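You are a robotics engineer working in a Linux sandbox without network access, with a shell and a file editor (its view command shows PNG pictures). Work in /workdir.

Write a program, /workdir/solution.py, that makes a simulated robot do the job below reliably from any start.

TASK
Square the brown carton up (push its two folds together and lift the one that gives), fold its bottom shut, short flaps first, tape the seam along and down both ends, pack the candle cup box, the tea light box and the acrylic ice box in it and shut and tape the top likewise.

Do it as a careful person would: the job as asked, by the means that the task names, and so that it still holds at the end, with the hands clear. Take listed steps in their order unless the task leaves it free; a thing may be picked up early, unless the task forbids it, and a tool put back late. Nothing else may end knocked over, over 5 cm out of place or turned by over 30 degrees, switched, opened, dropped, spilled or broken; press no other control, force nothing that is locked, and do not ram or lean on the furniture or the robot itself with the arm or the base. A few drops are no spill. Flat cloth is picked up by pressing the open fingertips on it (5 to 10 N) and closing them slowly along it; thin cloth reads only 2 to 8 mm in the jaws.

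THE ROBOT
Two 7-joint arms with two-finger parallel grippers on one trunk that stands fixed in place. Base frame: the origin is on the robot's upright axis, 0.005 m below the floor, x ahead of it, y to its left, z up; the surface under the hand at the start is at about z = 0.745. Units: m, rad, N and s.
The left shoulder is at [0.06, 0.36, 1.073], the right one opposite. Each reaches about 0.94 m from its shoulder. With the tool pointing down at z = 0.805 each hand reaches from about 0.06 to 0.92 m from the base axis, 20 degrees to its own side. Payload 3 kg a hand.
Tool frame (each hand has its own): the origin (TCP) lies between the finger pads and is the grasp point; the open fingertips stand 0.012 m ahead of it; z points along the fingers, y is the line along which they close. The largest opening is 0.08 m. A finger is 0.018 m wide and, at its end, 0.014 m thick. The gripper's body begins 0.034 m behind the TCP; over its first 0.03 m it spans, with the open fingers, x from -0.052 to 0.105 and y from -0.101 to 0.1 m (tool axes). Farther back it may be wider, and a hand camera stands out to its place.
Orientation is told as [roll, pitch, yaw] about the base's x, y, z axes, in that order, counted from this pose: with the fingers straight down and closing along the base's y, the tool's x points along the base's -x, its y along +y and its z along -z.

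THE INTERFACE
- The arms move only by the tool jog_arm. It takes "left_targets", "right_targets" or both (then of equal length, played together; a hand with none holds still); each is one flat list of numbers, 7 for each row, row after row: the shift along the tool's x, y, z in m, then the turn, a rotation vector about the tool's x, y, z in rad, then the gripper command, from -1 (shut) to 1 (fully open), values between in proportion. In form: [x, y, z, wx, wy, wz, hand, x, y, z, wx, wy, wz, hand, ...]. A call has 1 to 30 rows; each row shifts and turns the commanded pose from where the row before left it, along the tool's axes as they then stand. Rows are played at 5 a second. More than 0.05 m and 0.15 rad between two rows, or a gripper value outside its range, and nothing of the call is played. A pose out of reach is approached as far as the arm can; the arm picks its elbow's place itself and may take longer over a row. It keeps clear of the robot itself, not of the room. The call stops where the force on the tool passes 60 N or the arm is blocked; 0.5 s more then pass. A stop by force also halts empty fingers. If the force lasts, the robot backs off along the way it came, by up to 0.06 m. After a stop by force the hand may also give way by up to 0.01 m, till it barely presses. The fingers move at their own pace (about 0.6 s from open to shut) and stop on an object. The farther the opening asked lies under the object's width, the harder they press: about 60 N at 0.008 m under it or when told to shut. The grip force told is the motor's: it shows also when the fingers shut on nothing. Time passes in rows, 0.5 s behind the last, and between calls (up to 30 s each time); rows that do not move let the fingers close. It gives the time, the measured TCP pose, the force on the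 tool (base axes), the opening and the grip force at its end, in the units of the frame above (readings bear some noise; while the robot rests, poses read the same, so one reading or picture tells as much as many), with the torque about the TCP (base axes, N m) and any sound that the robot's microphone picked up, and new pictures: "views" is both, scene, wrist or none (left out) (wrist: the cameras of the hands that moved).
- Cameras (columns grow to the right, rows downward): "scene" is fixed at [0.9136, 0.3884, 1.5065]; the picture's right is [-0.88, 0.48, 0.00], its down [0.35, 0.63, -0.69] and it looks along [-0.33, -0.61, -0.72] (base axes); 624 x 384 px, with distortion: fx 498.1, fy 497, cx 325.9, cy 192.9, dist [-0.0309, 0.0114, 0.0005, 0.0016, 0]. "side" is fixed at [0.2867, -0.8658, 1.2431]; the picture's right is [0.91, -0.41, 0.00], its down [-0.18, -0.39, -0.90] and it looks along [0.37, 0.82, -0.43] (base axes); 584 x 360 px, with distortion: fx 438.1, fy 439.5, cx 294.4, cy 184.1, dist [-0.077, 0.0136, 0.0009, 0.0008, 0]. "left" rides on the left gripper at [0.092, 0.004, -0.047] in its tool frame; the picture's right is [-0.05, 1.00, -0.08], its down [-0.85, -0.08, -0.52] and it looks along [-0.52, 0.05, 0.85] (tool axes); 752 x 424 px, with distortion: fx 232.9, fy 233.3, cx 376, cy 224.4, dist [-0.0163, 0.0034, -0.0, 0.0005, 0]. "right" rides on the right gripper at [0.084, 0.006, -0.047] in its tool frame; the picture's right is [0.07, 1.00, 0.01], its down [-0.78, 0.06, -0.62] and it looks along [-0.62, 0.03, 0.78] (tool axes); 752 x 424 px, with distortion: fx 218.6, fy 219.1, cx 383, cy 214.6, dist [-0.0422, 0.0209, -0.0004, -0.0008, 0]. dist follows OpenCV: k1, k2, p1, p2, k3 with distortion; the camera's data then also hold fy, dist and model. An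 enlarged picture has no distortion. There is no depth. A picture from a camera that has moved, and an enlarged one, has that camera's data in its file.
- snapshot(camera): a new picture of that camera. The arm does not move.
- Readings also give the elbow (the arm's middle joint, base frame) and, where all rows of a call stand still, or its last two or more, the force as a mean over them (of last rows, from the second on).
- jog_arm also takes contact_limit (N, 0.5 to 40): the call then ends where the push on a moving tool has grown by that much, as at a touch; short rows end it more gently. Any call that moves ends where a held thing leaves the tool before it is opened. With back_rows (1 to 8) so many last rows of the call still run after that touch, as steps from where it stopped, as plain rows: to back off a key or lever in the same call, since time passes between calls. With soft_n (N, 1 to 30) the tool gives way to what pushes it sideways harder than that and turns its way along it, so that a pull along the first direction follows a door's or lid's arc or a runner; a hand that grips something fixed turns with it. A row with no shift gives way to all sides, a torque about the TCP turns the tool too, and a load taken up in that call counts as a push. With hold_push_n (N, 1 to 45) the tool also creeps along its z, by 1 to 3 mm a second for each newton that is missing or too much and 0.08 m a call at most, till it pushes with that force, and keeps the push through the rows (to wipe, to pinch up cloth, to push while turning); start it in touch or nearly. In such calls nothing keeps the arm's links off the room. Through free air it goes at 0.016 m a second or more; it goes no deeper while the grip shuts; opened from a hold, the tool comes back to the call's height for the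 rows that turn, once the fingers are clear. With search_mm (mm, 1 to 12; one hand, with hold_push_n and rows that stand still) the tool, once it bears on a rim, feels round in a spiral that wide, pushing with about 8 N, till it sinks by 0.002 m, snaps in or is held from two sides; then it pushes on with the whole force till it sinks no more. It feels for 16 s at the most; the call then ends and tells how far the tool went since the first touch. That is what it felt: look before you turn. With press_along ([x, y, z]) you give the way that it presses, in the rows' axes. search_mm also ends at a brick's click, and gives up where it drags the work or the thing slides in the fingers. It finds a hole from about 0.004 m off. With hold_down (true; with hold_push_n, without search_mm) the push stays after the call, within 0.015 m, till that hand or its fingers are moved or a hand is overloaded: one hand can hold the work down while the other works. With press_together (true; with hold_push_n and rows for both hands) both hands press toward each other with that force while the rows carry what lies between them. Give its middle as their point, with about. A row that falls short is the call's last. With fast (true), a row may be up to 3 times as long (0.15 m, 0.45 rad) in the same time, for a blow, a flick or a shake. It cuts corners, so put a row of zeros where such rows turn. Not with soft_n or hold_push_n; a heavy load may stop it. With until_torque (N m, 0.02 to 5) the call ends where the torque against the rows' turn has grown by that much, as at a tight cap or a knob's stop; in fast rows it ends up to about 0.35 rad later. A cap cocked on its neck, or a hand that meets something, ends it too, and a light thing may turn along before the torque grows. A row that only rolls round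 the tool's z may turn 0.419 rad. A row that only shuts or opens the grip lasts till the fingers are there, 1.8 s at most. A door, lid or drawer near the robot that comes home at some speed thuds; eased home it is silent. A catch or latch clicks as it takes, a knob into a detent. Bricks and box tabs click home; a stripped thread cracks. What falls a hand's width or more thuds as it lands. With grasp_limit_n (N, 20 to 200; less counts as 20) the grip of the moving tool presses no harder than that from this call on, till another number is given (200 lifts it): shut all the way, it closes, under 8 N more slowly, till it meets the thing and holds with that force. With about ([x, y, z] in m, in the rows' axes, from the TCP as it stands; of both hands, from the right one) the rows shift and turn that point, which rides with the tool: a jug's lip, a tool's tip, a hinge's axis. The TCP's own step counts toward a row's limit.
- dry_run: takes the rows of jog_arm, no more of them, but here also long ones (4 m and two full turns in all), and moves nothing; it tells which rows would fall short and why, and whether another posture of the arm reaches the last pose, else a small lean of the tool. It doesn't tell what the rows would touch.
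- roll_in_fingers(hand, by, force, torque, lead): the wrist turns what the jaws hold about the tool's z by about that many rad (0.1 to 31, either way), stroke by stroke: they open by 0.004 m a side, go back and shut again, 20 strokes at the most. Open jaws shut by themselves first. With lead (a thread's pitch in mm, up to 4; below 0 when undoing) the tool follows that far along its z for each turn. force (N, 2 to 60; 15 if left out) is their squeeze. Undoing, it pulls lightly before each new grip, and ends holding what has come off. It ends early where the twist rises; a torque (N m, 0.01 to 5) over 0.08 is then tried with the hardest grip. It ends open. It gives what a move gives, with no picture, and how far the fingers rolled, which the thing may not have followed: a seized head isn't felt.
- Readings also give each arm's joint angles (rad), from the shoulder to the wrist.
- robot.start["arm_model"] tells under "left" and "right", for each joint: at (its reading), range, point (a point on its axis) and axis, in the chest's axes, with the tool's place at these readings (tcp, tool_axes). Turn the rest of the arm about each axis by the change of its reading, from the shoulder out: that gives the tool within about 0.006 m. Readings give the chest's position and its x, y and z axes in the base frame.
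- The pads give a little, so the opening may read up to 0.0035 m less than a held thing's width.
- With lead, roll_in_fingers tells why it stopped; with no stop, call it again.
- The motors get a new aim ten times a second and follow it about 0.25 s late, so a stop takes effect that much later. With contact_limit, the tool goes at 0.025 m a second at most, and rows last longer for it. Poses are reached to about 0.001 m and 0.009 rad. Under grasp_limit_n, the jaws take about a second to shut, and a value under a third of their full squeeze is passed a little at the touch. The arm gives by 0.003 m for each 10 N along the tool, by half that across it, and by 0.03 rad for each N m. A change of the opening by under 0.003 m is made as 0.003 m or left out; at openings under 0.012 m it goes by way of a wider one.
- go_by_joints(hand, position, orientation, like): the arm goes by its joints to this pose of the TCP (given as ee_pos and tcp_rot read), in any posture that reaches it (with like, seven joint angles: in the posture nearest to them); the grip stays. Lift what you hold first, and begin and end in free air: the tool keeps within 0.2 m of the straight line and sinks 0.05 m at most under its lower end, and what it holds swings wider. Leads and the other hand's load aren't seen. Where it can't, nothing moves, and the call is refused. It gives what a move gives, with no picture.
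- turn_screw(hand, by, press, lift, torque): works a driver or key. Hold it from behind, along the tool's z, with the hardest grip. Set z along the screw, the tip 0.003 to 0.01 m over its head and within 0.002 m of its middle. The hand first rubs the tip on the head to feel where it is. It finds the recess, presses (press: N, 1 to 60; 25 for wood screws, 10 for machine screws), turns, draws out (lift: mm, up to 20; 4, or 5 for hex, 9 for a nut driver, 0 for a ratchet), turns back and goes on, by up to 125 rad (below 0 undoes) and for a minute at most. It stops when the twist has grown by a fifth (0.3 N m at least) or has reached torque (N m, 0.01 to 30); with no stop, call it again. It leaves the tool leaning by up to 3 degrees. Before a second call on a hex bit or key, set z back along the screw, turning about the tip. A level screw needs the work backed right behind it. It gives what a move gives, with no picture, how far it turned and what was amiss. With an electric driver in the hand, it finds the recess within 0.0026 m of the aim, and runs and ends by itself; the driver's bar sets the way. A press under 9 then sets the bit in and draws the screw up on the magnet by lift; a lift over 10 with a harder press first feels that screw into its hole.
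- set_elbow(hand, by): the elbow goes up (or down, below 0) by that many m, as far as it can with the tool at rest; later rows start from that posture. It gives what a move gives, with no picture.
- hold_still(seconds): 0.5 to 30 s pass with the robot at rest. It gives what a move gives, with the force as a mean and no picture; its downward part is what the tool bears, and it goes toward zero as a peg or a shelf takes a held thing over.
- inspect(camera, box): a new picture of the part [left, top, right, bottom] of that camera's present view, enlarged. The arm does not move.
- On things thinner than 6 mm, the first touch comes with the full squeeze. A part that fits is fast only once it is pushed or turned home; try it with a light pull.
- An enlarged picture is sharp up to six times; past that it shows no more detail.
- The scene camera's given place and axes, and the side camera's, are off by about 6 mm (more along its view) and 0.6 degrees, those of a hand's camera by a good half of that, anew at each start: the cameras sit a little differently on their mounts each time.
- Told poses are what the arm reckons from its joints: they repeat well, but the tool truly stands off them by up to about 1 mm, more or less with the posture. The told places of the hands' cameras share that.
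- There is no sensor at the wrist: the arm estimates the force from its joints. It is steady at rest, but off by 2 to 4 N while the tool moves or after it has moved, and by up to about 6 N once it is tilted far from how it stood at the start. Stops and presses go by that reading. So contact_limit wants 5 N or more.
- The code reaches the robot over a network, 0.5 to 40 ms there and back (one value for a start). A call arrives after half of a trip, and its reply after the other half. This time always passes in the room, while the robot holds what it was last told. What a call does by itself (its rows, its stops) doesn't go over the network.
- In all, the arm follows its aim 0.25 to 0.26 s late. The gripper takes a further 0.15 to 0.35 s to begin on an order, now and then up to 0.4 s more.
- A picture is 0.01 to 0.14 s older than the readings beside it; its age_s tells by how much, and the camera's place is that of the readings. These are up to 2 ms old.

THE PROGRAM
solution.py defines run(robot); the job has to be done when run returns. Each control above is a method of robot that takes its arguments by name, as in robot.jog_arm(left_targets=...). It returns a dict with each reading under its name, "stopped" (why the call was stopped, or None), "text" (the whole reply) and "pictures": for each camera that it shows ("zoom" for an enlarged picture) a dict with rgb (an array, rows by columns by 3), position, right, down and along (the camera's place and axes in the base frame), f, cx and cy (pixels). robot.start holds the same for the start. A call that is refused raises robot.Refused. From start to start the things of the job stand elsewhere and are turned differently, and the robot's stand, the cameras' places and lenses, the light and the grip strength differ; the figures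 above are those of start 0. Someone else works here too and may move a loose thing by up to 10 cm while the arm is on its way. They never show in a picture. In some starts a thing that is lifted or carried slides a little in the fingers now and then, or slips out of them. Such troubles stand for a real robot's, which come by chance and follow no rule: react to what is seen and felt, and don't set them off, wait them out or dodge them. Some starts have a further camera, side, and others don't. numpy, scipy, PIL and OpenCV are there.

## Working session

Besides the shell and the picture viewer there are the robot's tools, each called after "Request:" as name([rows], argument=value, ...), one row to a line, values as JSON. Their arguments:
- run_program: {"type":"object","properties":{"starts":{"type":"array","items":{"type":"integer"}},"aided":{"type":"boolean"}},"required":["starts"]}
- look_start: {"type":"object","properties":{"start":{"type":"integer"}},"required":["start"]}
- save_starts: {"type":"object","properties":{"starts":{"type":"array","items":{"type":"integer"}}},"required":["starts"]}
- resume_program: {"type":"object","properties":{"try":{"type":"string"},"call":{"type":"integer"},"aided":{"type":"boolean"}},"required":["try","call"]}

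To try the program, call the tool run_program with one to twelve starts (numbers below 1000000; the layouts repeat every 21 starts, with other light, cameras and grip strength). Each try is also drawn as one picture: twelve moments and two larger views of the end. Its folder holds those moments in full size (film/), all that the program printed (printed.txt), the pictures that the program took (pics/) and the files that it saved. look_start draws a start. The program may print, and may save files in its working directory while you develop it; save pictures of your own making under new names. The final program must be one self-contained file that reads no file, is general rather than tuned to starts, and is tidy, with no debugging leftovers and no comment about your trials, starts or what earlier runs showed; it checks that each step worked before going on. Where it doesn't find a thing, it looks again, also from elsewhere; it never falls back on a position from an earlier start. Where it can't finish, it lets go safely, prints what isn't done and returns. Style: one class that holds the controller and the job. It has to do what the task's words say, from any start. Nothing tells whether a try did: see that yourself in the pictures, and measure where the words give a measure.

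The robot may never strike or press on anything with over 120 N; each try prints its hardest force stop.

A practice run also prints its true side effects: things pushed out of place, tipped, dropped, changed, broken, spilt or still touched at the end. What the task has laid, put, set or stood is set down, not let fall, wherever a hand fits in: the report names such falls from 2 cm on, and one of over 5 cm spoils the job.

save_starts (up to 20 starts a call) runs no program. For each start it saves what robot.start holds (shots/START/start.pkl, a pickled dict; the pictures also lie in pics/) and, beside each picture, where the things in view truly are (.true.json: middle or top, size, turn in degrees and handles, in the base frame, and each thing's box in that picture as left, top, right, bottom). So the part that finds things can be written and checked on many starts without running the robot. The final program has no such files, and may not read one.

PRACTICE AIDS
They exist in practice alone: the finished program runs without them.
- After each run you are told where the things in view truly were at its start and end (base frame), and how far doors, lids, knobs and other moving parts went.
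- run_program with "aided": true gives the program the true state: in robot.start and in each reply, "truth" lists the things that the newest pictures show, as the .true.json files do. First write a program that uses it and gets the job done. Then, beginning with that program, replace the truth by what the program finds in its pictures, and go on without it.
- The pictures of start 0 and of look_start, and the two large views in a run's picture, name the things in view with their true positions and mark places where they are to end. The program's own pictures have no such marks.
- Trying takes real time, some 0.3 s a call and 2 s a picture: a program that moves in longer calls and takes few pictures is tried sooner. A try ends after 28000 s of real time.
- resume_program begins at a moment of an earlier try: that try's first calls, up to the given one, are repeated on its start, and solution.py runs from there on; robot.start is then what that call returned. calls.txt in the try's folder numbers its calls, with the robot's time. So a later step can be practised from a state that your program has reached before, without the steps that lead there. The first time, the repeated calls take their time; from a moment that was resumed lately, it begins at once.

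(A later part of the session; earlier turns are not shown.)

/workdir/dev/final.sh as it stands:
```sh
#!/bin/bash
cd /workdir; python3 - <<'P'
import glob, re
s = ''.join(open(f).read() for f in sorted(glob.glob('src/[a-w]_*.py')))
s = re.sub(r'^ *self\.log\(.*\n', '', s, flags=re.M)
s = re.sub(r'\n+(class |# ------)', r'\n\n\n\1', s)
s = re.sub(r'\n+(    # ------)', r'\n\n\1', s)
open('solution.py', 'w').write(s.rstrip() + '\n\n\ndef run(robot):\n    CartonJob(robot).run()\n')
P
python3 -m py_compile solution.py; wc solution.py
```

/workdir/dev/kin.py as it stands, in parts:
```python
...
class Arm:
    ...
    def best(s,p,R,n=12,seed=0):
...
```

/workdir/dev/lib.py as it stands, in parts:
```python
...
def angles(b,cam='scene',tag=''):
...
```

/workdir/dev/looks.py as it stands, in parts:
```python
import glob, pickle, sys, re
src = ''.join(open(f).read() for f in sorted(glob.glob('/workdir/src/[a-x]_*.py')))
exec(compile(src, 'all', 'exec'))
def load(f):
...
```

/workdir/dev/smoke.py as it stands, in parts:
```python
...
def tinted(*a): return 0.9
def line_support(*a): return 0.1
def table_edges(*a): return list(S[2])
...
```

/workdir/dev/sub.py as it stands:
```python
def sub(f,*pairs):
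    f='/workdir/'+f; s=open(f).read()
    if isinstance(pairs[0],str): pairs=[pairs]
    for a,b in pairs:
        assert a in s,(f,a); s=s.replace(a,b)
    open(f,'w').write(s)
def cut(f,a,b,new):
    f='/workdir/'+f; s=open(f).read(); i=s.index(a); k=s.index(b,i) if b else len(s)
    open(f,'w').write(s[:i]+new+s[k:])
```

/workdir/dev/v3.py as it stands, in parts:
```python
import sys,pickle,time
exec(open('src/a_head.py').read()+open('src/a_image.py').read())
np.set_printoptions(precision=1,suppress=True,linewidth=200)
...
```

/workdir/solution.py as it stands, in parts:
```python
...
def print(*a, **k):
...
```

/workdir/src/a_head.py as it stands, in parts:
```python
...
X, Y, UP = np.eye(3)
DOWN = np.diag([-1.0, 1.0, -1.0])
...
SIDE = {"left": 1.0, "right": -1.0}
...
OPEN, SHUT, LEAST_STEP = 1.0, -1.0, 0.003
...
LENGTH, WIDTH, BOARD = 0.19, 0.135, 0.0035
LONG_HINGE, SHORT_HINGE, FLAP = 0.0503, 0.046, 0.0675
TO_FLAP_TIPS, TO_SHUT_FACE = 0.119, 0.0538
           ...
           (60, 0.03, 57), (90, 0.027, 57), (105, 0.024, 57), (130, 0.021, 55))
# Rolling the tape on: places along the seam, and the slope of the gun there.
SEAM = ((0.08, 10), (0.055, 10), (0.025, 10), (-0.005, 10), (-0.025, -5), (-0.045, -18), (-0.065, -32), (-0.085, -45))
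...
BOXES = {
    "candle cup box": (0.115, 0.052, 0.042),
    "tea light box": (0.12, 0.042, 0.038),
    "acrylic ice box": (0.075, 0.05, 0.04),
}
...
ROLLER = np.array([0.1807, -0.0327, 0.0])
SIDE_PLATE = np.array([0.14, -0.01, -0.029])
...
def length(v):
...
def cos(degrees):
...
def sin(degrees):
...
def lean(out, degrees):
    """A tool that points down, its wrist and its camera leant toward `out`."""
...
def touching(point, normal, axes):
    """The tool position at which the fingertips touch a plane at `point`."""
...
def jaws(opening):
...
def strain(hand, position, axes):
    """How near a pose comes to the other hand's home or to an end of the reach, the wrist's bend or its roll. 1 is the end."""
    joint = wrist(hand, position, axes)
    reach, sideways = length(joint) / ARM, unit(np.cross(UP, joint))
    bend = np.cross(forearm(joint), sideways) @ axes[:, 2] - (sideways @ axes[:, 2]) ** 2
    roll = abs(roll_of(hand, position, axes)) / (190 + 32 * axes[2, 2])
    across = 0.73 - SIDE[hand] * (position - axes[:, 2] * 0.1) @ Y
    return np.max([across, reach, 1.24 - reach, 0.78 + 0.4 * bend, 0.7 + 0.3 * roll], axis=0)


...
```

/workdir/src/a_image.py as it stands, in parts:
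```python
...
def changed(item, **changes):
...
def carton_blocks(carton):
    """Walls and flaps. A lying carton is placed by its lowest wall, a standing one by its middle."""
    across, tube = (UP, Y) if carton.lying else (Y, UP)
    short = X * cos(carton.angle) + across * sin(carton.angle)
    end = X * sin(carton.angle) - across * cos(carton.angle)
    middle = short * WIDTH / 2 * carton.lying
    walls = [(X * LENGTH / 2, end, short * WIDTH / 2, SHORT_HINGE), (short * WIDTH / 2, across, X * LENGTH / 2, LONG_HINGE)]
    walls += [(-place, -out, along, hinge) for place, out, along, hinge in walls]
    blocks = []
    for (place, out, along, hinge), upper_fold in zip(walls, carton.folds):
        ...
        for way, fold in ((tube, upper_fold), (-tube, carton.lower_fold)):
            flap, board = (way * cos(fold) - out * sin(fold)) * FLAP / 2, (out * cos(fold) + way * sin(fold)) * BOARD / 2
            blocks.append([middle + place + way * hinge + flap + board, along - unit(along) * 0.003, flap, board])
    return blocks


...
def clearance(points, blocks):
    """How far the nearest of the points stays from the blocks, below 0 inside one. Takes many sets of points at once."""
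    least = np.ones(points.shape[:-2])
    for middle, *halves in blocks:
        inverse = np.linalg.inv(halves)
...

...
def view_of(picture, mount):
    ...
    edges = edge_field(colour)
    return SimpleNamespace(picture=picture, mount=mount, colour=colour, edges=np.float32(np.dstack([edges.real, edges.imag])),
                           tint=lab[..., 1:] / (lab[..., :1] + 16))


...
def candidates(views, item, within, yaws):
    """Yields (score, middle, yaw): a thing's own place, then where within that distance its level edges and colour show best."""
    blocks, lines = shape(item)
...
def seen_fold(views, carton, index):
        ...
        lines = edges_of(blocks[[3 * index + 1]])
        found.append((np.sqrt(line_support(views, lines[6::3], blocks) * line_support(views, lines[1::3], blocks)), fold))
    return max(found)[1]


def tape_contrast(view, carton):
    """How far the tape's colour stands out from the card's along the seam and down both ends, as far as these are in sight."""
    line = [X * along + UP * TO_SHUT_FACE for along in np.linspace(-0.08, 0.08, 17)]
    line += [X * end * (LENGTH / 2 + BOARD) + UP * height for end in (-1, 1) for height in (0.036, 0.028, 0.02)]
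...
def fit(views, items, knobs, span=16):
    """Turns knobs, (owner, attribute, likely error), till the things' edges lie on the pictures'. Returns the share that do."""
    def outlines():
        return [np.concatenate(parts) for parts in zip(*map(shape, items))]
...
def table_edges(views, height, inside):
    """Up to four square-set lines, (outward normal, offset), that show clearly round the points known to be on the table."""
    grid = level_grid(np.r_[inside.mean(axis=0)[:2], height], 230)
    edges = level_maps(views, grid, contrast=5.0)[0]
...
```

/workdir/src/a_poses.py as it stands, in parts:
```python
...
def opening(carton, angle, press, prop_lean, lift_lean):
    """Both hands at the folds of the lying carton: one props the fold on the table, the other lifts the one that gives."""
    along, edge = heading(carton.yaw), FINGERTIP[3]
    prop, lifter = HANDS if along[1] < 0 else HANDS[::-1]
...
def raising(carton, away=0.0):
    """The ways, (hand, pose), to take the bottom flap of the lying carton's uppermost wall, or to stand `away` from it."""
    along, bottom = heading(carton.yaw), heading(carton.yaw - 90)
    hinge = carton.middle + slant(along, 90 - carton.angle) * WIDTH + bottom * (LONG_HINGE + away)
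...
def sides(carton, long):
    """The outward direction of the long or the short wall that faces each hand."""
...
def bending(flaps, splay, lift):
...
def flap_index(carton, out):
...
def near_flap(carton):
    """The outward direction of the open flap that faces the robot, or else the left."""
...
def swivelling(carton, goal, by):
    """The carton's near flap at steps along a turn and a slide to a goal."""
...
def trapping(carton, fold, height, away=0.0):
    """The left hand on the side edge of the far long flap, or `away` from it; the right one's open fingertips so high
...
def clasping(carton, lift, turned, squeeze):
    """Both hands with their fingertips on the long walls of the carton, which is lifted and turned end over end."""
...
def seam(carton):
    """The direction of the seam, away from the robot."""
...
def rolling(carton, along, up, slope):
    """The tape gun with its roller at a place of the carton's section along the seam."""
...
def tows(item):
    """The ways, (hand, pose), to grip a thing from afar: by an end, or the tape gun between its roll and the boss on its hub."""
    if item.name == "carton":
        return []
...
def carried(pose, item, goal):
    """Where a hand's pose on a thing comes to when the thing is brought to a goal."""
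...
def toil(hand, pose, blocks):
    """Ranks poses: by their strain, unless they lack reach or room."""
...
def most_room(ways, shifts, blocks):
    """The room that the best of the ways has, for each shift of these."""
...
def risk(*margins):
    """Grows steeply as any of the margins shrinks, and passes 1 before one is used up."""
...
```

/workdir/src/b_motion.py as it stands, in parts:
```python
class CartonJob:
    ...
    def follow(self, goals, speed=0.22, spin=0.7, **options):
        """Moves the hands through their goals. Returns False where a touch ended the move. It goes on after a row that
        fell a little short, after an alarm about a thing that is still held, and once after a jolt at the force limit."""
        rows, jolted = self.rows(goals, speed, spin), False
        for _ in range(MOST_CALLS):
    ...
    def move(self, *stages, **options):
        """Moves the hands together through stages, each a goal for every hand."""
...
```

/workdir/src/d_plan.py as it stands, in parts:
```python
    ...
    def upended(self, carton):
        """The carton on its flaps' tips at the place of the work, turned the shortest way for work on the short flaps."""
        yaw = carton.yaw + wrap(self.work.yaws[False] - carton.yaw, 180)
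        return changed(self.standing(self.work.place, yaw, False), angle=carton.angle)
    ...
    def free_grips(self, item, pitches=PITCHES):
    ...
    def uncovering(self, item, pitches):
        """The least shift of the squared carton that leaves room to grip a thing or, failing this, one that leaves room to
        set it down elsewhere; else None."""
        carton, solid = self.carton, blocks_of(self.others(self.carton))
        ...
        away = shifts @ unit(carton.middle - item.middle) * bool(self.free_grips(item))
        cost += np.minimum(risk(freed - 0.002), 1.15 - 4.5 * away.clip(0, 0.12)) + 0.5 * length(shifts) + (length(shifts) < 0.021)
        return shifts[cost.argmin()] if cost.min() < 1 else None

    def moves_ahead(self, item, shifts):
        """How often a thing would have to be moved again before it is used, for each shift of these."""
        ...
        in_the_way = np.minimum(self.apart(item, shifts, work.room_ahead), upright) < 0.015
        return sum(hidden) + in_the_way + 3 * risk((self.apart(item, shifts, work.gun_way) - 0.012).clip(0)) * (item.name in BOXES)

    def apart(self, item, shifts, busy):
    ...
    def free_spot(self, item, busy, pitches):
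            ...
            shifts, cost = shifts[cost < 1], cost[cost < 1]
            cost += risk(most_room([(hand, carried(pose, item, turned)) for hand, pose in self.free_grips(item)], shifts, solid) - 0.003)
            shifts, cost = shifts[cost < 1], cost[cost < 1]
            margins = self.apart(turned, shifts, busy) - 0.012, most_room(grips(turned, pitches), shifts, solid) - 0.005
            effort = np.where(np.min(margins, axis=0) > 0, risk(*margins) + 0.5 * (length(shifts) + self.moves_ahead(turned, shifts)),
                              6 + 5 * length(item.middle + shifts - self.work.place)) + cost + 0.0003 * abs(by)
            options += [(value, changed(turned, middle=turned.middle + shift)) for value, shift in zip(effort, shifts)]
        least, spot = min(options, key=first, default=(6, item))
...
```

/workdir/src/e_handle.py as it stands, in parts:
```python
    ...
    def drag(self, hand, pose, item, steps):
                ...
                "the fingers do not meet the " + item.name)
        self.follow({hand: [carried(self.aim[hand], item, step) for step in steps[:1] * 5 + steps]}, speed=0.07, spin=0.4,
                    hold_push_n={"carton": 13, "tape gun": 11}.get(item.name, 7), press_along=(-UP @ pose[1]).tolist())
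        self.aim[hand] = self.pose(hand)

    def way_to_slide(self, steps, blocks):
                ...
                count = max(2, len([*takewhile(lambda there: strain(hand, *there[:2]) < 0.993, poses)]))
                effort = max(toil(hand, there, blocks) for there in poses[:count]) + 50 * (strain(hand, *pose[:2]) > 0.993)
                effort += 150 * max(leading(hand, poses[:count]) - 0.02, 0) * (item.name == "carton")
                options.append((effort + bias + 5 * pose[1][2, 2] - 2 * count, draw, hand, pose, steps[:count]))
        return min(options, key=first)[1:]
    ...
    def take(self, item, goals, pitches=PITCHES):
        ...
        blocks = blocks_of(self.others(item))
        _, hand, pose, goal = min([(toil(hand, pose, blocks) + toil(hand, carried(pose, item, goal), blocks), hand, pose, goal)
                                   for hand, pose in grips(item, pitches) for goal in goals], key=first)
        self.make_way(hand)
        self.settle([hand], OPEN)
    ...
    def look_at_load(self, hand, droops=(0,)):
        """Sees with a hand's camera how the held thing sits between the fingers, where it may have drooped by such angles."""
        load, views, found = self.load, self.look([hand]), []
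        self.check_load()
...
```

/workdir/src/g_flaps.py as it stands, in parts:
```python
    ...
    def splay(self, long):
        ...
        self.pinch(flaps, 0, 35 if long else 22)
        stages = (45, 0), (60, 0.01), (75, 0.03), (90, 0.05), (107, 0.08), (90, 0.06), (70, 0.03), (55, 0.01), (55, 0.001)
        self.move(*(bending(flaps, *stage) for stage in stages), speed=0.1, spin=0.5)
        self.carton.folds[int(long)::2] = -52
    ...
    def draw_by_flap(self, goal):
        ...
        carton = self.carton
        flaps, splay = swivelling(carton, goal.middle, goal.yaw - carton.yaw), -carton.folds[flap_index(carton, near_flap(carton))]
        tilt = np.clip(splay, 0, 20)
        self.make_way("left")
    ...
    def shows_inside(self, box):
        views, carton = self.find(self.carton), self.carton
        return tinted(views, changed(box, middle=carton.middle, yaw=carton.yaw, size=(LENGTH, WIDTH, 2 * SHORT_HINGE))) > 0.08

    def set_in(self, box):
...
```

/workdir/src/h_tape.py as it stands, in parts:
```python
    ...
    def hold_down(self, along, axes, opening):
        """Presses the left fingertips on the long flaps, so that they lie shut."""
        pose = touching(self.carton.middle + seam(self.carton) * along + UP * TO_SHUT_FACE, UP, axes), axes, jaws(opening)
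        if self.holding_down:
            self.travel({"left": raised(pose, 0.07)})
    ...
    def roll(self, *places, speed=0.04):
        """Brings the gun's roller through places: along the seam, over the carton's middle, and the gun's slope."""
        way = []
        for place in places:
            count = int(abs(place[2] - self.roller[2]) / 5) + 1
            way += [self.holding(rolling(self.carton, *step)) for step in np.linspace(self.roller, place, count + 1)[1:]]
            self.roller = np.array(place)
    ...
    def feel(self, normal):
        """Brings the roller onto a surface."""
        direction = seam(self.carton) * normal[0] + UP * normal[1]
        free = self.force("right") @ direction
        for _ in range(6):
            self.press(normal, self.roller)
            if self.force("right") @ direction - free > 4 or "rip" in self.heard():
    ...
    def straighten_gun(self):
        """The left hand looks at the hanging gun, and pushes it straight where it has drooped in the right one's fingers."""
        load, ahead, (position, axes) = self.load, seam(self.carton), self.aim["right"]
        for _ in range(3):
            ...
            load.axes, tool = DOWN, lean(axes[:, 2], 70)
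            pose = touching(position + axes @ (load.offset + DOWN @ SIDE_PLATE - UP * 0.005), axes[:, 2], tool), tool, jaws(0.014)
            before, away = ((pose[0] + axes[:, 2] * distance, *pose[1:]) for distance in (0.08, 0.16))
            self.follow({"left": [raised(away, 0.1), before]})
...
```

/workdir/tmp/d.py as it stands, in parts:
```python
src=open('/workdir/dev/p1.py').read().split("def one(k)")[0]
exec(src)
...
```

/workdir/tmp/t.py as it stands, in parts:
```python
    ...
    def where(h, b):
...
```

```bash
cd /workdir && dev/final.sh && cp solution.py tmp/before.py && cat > tmp/e.py <<'E'
import sys; sys.path.insert(0,'/workdir/dev')
from sub import *
def brk(f, *marks):
    """each mark: 'text before|text after' -> break there, aligned with the innermost open bracket"""
    p='/workdir/src/'+f; s=open(p).read()
    for m in marks:
        a,b=m.split('|'); key=a+' '+b; assert s.count(key)==1,(f,m,s.count(key))
        i=s.index(key)+len(a); stack=[]; 
        j=s.rfind('\n\n',0,i)
        for k in range(j,i):
            if s[k] in '([{': stack.append(k-s.rfind('\n',0,k))
            elif s[k] in ')]}': stack.pop()
        s=s[:i]+'\n'+' '*stack[-1]+s[i+1:]
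    open(p,'w').write(s)
brk('a_head.py','(0, -0.06))|for z in')
brk('a_image.py','SHORT_HINGE),|(short * WIDTH / 2, across','UP * 0.025],|[X * 0.155','/ 2 @ axes.T|for corners in pairs','goal.middle, count),|np.linspace(item.yaw',
    'line_support(views, lines[1::3], blocks)),|fold))','(item, "middle", UP * height),|(item, "yaw"','flap * 10)|for flap in')
brk('a_poses.py','lift_axes @ edge,|lift_axes, jaws','* SIDE[hand])|for hand, out in sides(carton, long).items()}','+ wall) @ out|for side in','np.interp(fold, folds, radii),|lean(out',
    'jaws(0.055)))|for tilt in (0, 12','pose[1])|for stage in stages for hand, pose in stage.items()], axis','for hand, pose in stage.items()]|+ [*map(outline')
brk('b_motion.py','for hand, row in wanted.items()),|"a pose was','position=goal[0].tolist(),|orientation')
brk('c_look.py','(self.table + BOARD),|lying=True','for mount in self.mounts.values()|for step','table_edges(views, self.table,|np.array','most_room(ways, spots, blocks))|+ 0.1','contact_limit=6),|"the table is')
brk('d_plan.py','for hand, pose in ways|if strain(hand, *dangling','[clasping(carton, *stage)|for stage','[trapping(carton, fold, 0, away)|for fold','*self.boxes)|if other and','solid) < least|for share',
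    '* share, solid)|for share in np.linspace(0.2','*fixed])) < 0.015|for carton','clearance(rims, loose) - 0.03,|self.on_table')
brk('e_handle.py','steps[:1] * 5 + steps]},|speed=0.07','contact_limit=8),|"the fingers met','axes @ load.offset,|frame=axes','-0.002, 5)]},|speed=0.05')
brk('f_open.py','for angle in (35, 25)),|speed','UP * 0.04,)|for hand, (position')
brk('g_flaps.py','abs(tilt - splay)))|for hand, flap','self.carton.middle[2],|yaw=self.carton.yaw + by','lean(out, 25), OPEN)|for hand, out','turned, -away)|for over, away',
    'carton.middle[2]],|yaw=carton.yaw + wrap','roll))|for by in (90, -90)')
brk('h_tape.py','*step))|for step in np.linspace(self.roller')
brk('j_job.py','"turning the carton over",|[(self.turn_over')
sub('src/a_head.py',('''the wrist's bend or its roll. 1 is the end."""''','''the wrist's bend or its roll.\n    At the end it is 1."""'''))
sub('src/a_image.py',
 ('below 0 inside one. Takes many sets of points at once."""','below 0 inside one.\n    Takes many sets of points at once."""'),
 ('''colour=colour, edges=np.float32(np.dstack([edges.real, edges.imag])),
                           tint=''','''colour=colour,
                           edges=np.float32(np.dstack([edges.real, edges.imag])),
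                           tint='''),
 ('then where within that distance its level edges and colour show best."""','then where within that distance its level edges and its\n    colour show best."""'),
 ('along the seam and down both ends, as far as these are in sight."""','along the seam and down both ends, as far as these are\n    in sight."""'),
 ("lie on the pictures'. Returns the share that do.","lie on the pictures'.\n    Returns the share that do."),
 ('that show clearly round the points known to be on the table.','that show clearly round the points known to be on\n    the table.'))
sub('src/a_poses.py',
 ('one props the fold on the table, the other lifts the one that gives.','one props the fold on the table, the other lifts the one\n    that gives.'),
 ("uppermost wall, or to stand `away` from it.","uppermost wall, or to stand `away`\n    from it."),
 ('between its roll and the boss on its hub.','between its roll and the boss\n    on its hub.'))
sub('src/b_motion.py',('''It goes on after a row that
        fell a little short, after an alarm about a thing that is still held, and once after a jolt at the force limit."""''','''It goes on after a row that
        fell a little short, after an alarm about a thing that is still held, and once after a jolt at the force
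        limit."""'''))
sub('src/d_plan.py',('turned the shortest way for work on the short flaps.','turned the shortest way for work on the\n        short flaps.'),
 ('''one that leaves room to
        set it down''','''one that leaves
        room to set it down'''))
sub('src/e_handle.py',('where it may have drooped by such angles.','where it may have drooped by\n        such angles.'))
sub('src/h_tape.py',("where it has drooped in the right one's fingers.","where it has drooped in the right\n        one's fingers."))
E
python3 tmp/e.py && dev/final.sh && cat > dev/same.py <<'E'
import ast,sys
def t(f):
    m=ast.parse(open(f).read())
    for n in ast.walk(m):
        if isinstance(n,(ast.FunctionDef,ast.ClassDef,ast.Module)) and ast.get_docstring(n): n.body=n.body[1:]
    return ast.unparse(m).split('\n')
import difflib
print('\n'.join(l[:200] for l in difflib.unified_diff(t(sys.argv[1]),t(sys.argv[2]),n=0,lineterm='') if not l.startswith('@@')) or 'same')
E
python3 dev/same.py tmp/before.py solution.py
cat > tmp/e.py <<'E'
import sys; sys.path.insert(0,'/workdir/dev')
from sub import *
sub('src/a_image.py',('''            flap, board = (way * cos(fold) - out * sin(fold)) * FLAP / 2, (out * cos(fold) + way * sin(fold)) * BOARD / 2
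''','''            flap = (way * cos(fold) - out * sin(fold)) * FLAP / 2
            board = (out * cos(fold) + way * sin(fold)) * BOARD / 2
'''),
('''        found.append((np.sqrt(line_support(views, lines[6::3], blocks) * line_support(views, lines[1::3], blocks)),
                      fold))
''','''        tip, flanks = (line_support(views, part, blocks) for part in (lines[6::3], lines[1::3]))
        found.append((np.sqrt(tip * flanks), fold))
'''))
sub('src/d_plan.py',
('''0.12)) + 0.5 * length(shifts) + (length(shifts) < 0.021)
''','''0.12))
        cost += 0.5 * length(shifts) + (length(shifts) < 0.021)
'''),
('''        return sum(hidden) + in_the_way + 3 * risk((self.apart(item, shifts, work.gun_way) - 0.012).clip(0)) * (item.name in BOXES)
''','''        before_gun = risk((self.apart(item, shifts, work.gun_way) - 0.012).clip(0)) * (item.name in BOXES)
        return sum(hidden) + in_the_way + 3 * before_gun
'''),
('''            cost += risk(most_room([(hand, carried(pose, item, turned)) for hand, pose in self.free_grips(item)], shifts, solid) - 0.003)
''','''            ways = [(hand, carried(pose, item, turned)) for hand, pose in self.free_grips(item)]
            cost += risk(most_room(ways, shifts, solid) - 0.003)
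'''),
('''            effort = np.where(np.min(margins, axis=0) > 0, risk(*margins) + 0.5 * (length(shifts) + self.moves_ahead(turned, shifts)),
                              6 + 5 * length(item.middle + shifts - self.work.place)) + cost + 0.0003 * abs(by)
''','''            parked = risk(*margins) + 0.5 * (length(shifts) + self.moves_ahead(turned, shifts))
            passed_on = 6 + 5 * length(item.middle + shifts - self.work.place)
            effort = np.where(np.min(margins, axis=0) > 0, parked, passed_on) + cost + 0.0003 * abs(by)
'''))
sub('src/e_handle.py',
('''for there in poses[:count]) + 50 * (strain(hand, *pose[:2]) > 0.993)
''','''for there in poses[:count])
                effort += 50 * (strain(hand, *pose[:2]) > 0.993)
'''),
('''        _, hand, pose, goal = min([(toil(hand, pose, blocks) + toil(hand, carried(pose, item, goal), blocks), hand, pose, goal)
                                   for hand, pose in grips(item, pitches) for goal in goals], key=first)
''','''        options = [(toil(hand, pose, blocks) + toil(hand, carried(pose, item, goal), blocks), hand, pose, goal)
                   for hand, pose in grips(item, pitches) for goal in goals]
        _, hand, pose, goal = min(options, key=first)
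'''),
('''        self.follow({hand: [carried(self.aim[hand], item, step) for step in steps[:1] * 5 + steps]},
                    speed=0.07, spin=0.4,
                    hold_push_n={"carton": 13, "tape gun": 11}.get(item.name, 7), press_along=(-UP @ pose[1]).tolist())
''','''        push = {"carton": 13, "tape gun": 11}.get(item.name, 7)
        self.follow({hand: [carried(self.aim[hand], item, step) for step in steps[:1] * 5 + steps]},
                    speed=0.07, spin=0.4, hold_push_n=push, press_along=(-UP @ pose[1]).tolist())
'''))
sub('src/g_flaps.py',
('''        stages = (45, 0), (60, 0.01), (75, 0.03), (90, 0.05), (107, 0.08), (90, 0.06), (70, 0.03), (55, 0.01), (55, 0.001)
        self.move(*(bending(flaps, *stage) for stage in stages)''','''        self.move(*(bending(flaps, *stage) for stage in SPLAYING)'''),
('''        flaps, splay = swivelling(carton, goal.middle, goal.yaw - carton.yaw), -carton.folds[flap_index(carton, near_flap(carton))]
''','''        flaps = swivelling(carton, goal.middle, goal.yaw - carton.yaw)
        splay = -carton.folds[flap_index(carton, near_flap(carton))]
'''),
('''        return tinted(views, changed(box, middle=carton.middle, yaw=carton.yaw, size=(LENGTH, WIDTH, 2 * SHORT_HINGE))) > 0.08
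''','''        inside = changed(box, middle=carton.middle, yaw=carton.yaw, size=(LENGTH, WIDTH, 2 * SHORT_HINGE))
        return tinted(views, inside) > 0.08
'''))
sub('src/a_head.py',('''# Rolling the tape on:''','''# Bending flaps outward and easing them back: their splay, and how far the carton is lifted by them.
SPLAYING = ((45, 0), (60, 0.01), (75, 0.03), (90, 0.05), (107, 0.08), (90, 0.06), (70, 0.03), (55, 0.01), (55, 0.001))
# Rolling the tape on:'''))
sub('src/h_tape.py',
('''        pose = touching(self.carton.middle + seam(self.carton) * along + UP * TO_SHUT_FACE, UP, axes), axes, jaws(opening)
''','''        spot = self.carton.middle + seam(self.carton) * along + UP * TO_SHUT_FACE
        pose = touching(spot, UP, axes), axes, jaws(opening)
'''),
('''        for place in places:
            lever = np.cross(rolling(self.carton, *place).frame @ ROLLER, seam(self.carton) * normal[0] + UP * normal[1])
''','''        direction = seam(self.carton) * normal[0] + UP * normal[1]
        for place in places:
            lever = np.cross(rolling(self.carton, *place).frame @ ROLLER, direction)
'''),
('''            pose = touching(position + axes @ (load.offset + DOWN @ SIDE_PLATE - UP * 0.005), axes[:, 2], tool), tool, jaws(0.014)
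''','''            plate = position + axes @ (load.offset + DOWN @ SIDE_PLATE - UP * 0.005)
            pose = touching(plate, axes[:, 2], tool), tool, jaws(0.014)
'''))
E
python3 tmp/e.py && dev/final.sh && awk 'length>120{print NR": "$0}' solution.py; OMP_NUM_THREADS=1 python3 dev/smoke.py; python3 - <<'E'
used=set(list(range(25))+list(range(28,33))+[36,37,41,50,53,58,62,65,66,67,70,71,72,73,75,76,78,82,83,84,85,89,90,95,98,100,101,102,103,104,106,107]+list(range(112,124))+[129,133])
print([(n,n%21) for n in range(124,160) if n not in used])
E
```

```text
  1919  12321 102167 solution.py
  1977  12324 103289 solution.py
same
  1990  12384 103648 solution.py
542:         masks = [shows(view, project(view, spots)) & in_sight(spots, view.picture["position"], blocks) for view in views]
The carton is packed, shut and taped.
506 calls
[(124, 19), (125, 20), (126, 0), (127, 1), (128, 2), (130, 4), (131, 5), (132, 6), (134, 8), (135, 9), (136, 10), (137, 11), (138, 12), (139, 13), (140, 14), (141, 15), (142, 16), (143, 17), (144, 18), (145, 19), (146, 20), (147, 0), (148, 1), (149, 2), (150, 3), (151, 4), (152, 5), (153, 6), (154, 7), (155, 8), (156, 9), (157, 10), (158, 11), (159, 12)]
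```

```bash
cd /workdir && cat > tmp/e.py <<'E'
import sys; sys.path.insert(0,'/workdir/dev')
from sub import *
sub('src/a_image.py','''view.picture["position"], blocks) for view in views]''','''view.picture["position"], blocks)
                 for view in views]''')
E
python3 tmp/e.py && dev/final.sh && awk 'length>120{print NR": "$0}' solution.py; OMP_NUM_THREADS=1 python3 dev/smoke.py; cp solution.py old/final_125.py; cp -r src old/src_ctx19b; OMP_NUM_THREADS=1 python3 dev/p1.py | cut -c1-200
```

```text
  1991  12384 103665 solution.py
The carton is packed, shut and taped.
506 calls
0 [ 0.56 -0.02] [0, -90]  can tea acr | | | | 18s
1 [ 0.58 -0.03] [0, -90]  can tea acr car(drag 13cm) | | | | 19s
3 [ 0.56 -0.02] [0, -80]  acr can(tow22 5cm) can tea car(drag 5cm) | | | | 16s
2 [ 0.61 -0.02] [0, -90]  can tea acr car(drag 11cm) | tap(tow12 11cm) | acr | car acr | tap(tow12 11cm) 19s
5 [0.56 0.  ] [0, -90]  can tea acr car(drag 7cm) | tap(boss14 13cm) | | | tap(boss14 13cm) 19s
4 [ 0.56 -0.02] [0, -90]  can tea acr car(drag 10cm) | tap(tow12 11cm) | acr | tea | tap(tow12 11cm) 23s
7 [ 0.62 -0.13] [0, -90]  can tea car(drag 16cm) | tea tap(drag22 18cm) | | tea car | tap(boss14 12cm) tap(boss23 3cm) 14s
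6 [ 0.56 -0.02] [0, -80]  can tea acr car(drag 6cm) | tap(boss23 13cm) | | | tap(boss23 13cm) 21s
8 [0.53 0.  ] [0, -80]  can tea acr car(drag 20cm) | tap(drag34 22cm) | | tea | tap(boss23 14cm) tap(drag22 6cm) 20s
9 [ 0.54 -0.13] [10, -80]  can tea acr car(drag 21cm) | tap(drag22 18cm) | | | tap(boss23 15cm) 18s
10 [0.5  0.16] [10, -80]  can tea acr car(drag 13cm) | tap(drag40 17cm) | | | tap(tow24 14cm) 17s
11 [ 0.56 -0.02] [0, -90]  can tea acr car(drag 6cm) | | | | 16s
12 [ 0.59 -0.03] [0, -90]  tea acr car(drag 11cm) | tap(boss23 14cm) | | car car | tap(boss23 14cm) 21s
13 [ 0.61 -0.02] [0, -90]  can tea acr car(drag 22cm) | | tap | | tap 33s
14 [0.48 0.06] [10, -90]  can tea acr car(drag 10cm) | | | | 16s
16 [0.61 0.02] [0, -80]  can tea acr car(drag 11cm) | | | | 16s
15 [ 0.59 -0.06] [0, -80]  can tea car(drag 19cm) | tap(tow12 16cm) | can | car tea | tap(tow12 16cm) 18s
17 [0.56 0.02] [0, -90]  can tea acr car(drag 3cm) | | | | 18s
18 [0.46 0.08] [10, -90]  can tea acr car(drag 13cm) | | | | 19s
19 [0.51 0.03] [5, -90]  can tea car(drag 13cm) | | | car | 13s
20 [ 0.58 -0.03] [0, -90]  can tea acr car(drag 17cm) | tap(tow12 15cm) | | | tap(tow12 15cm) 22s
```

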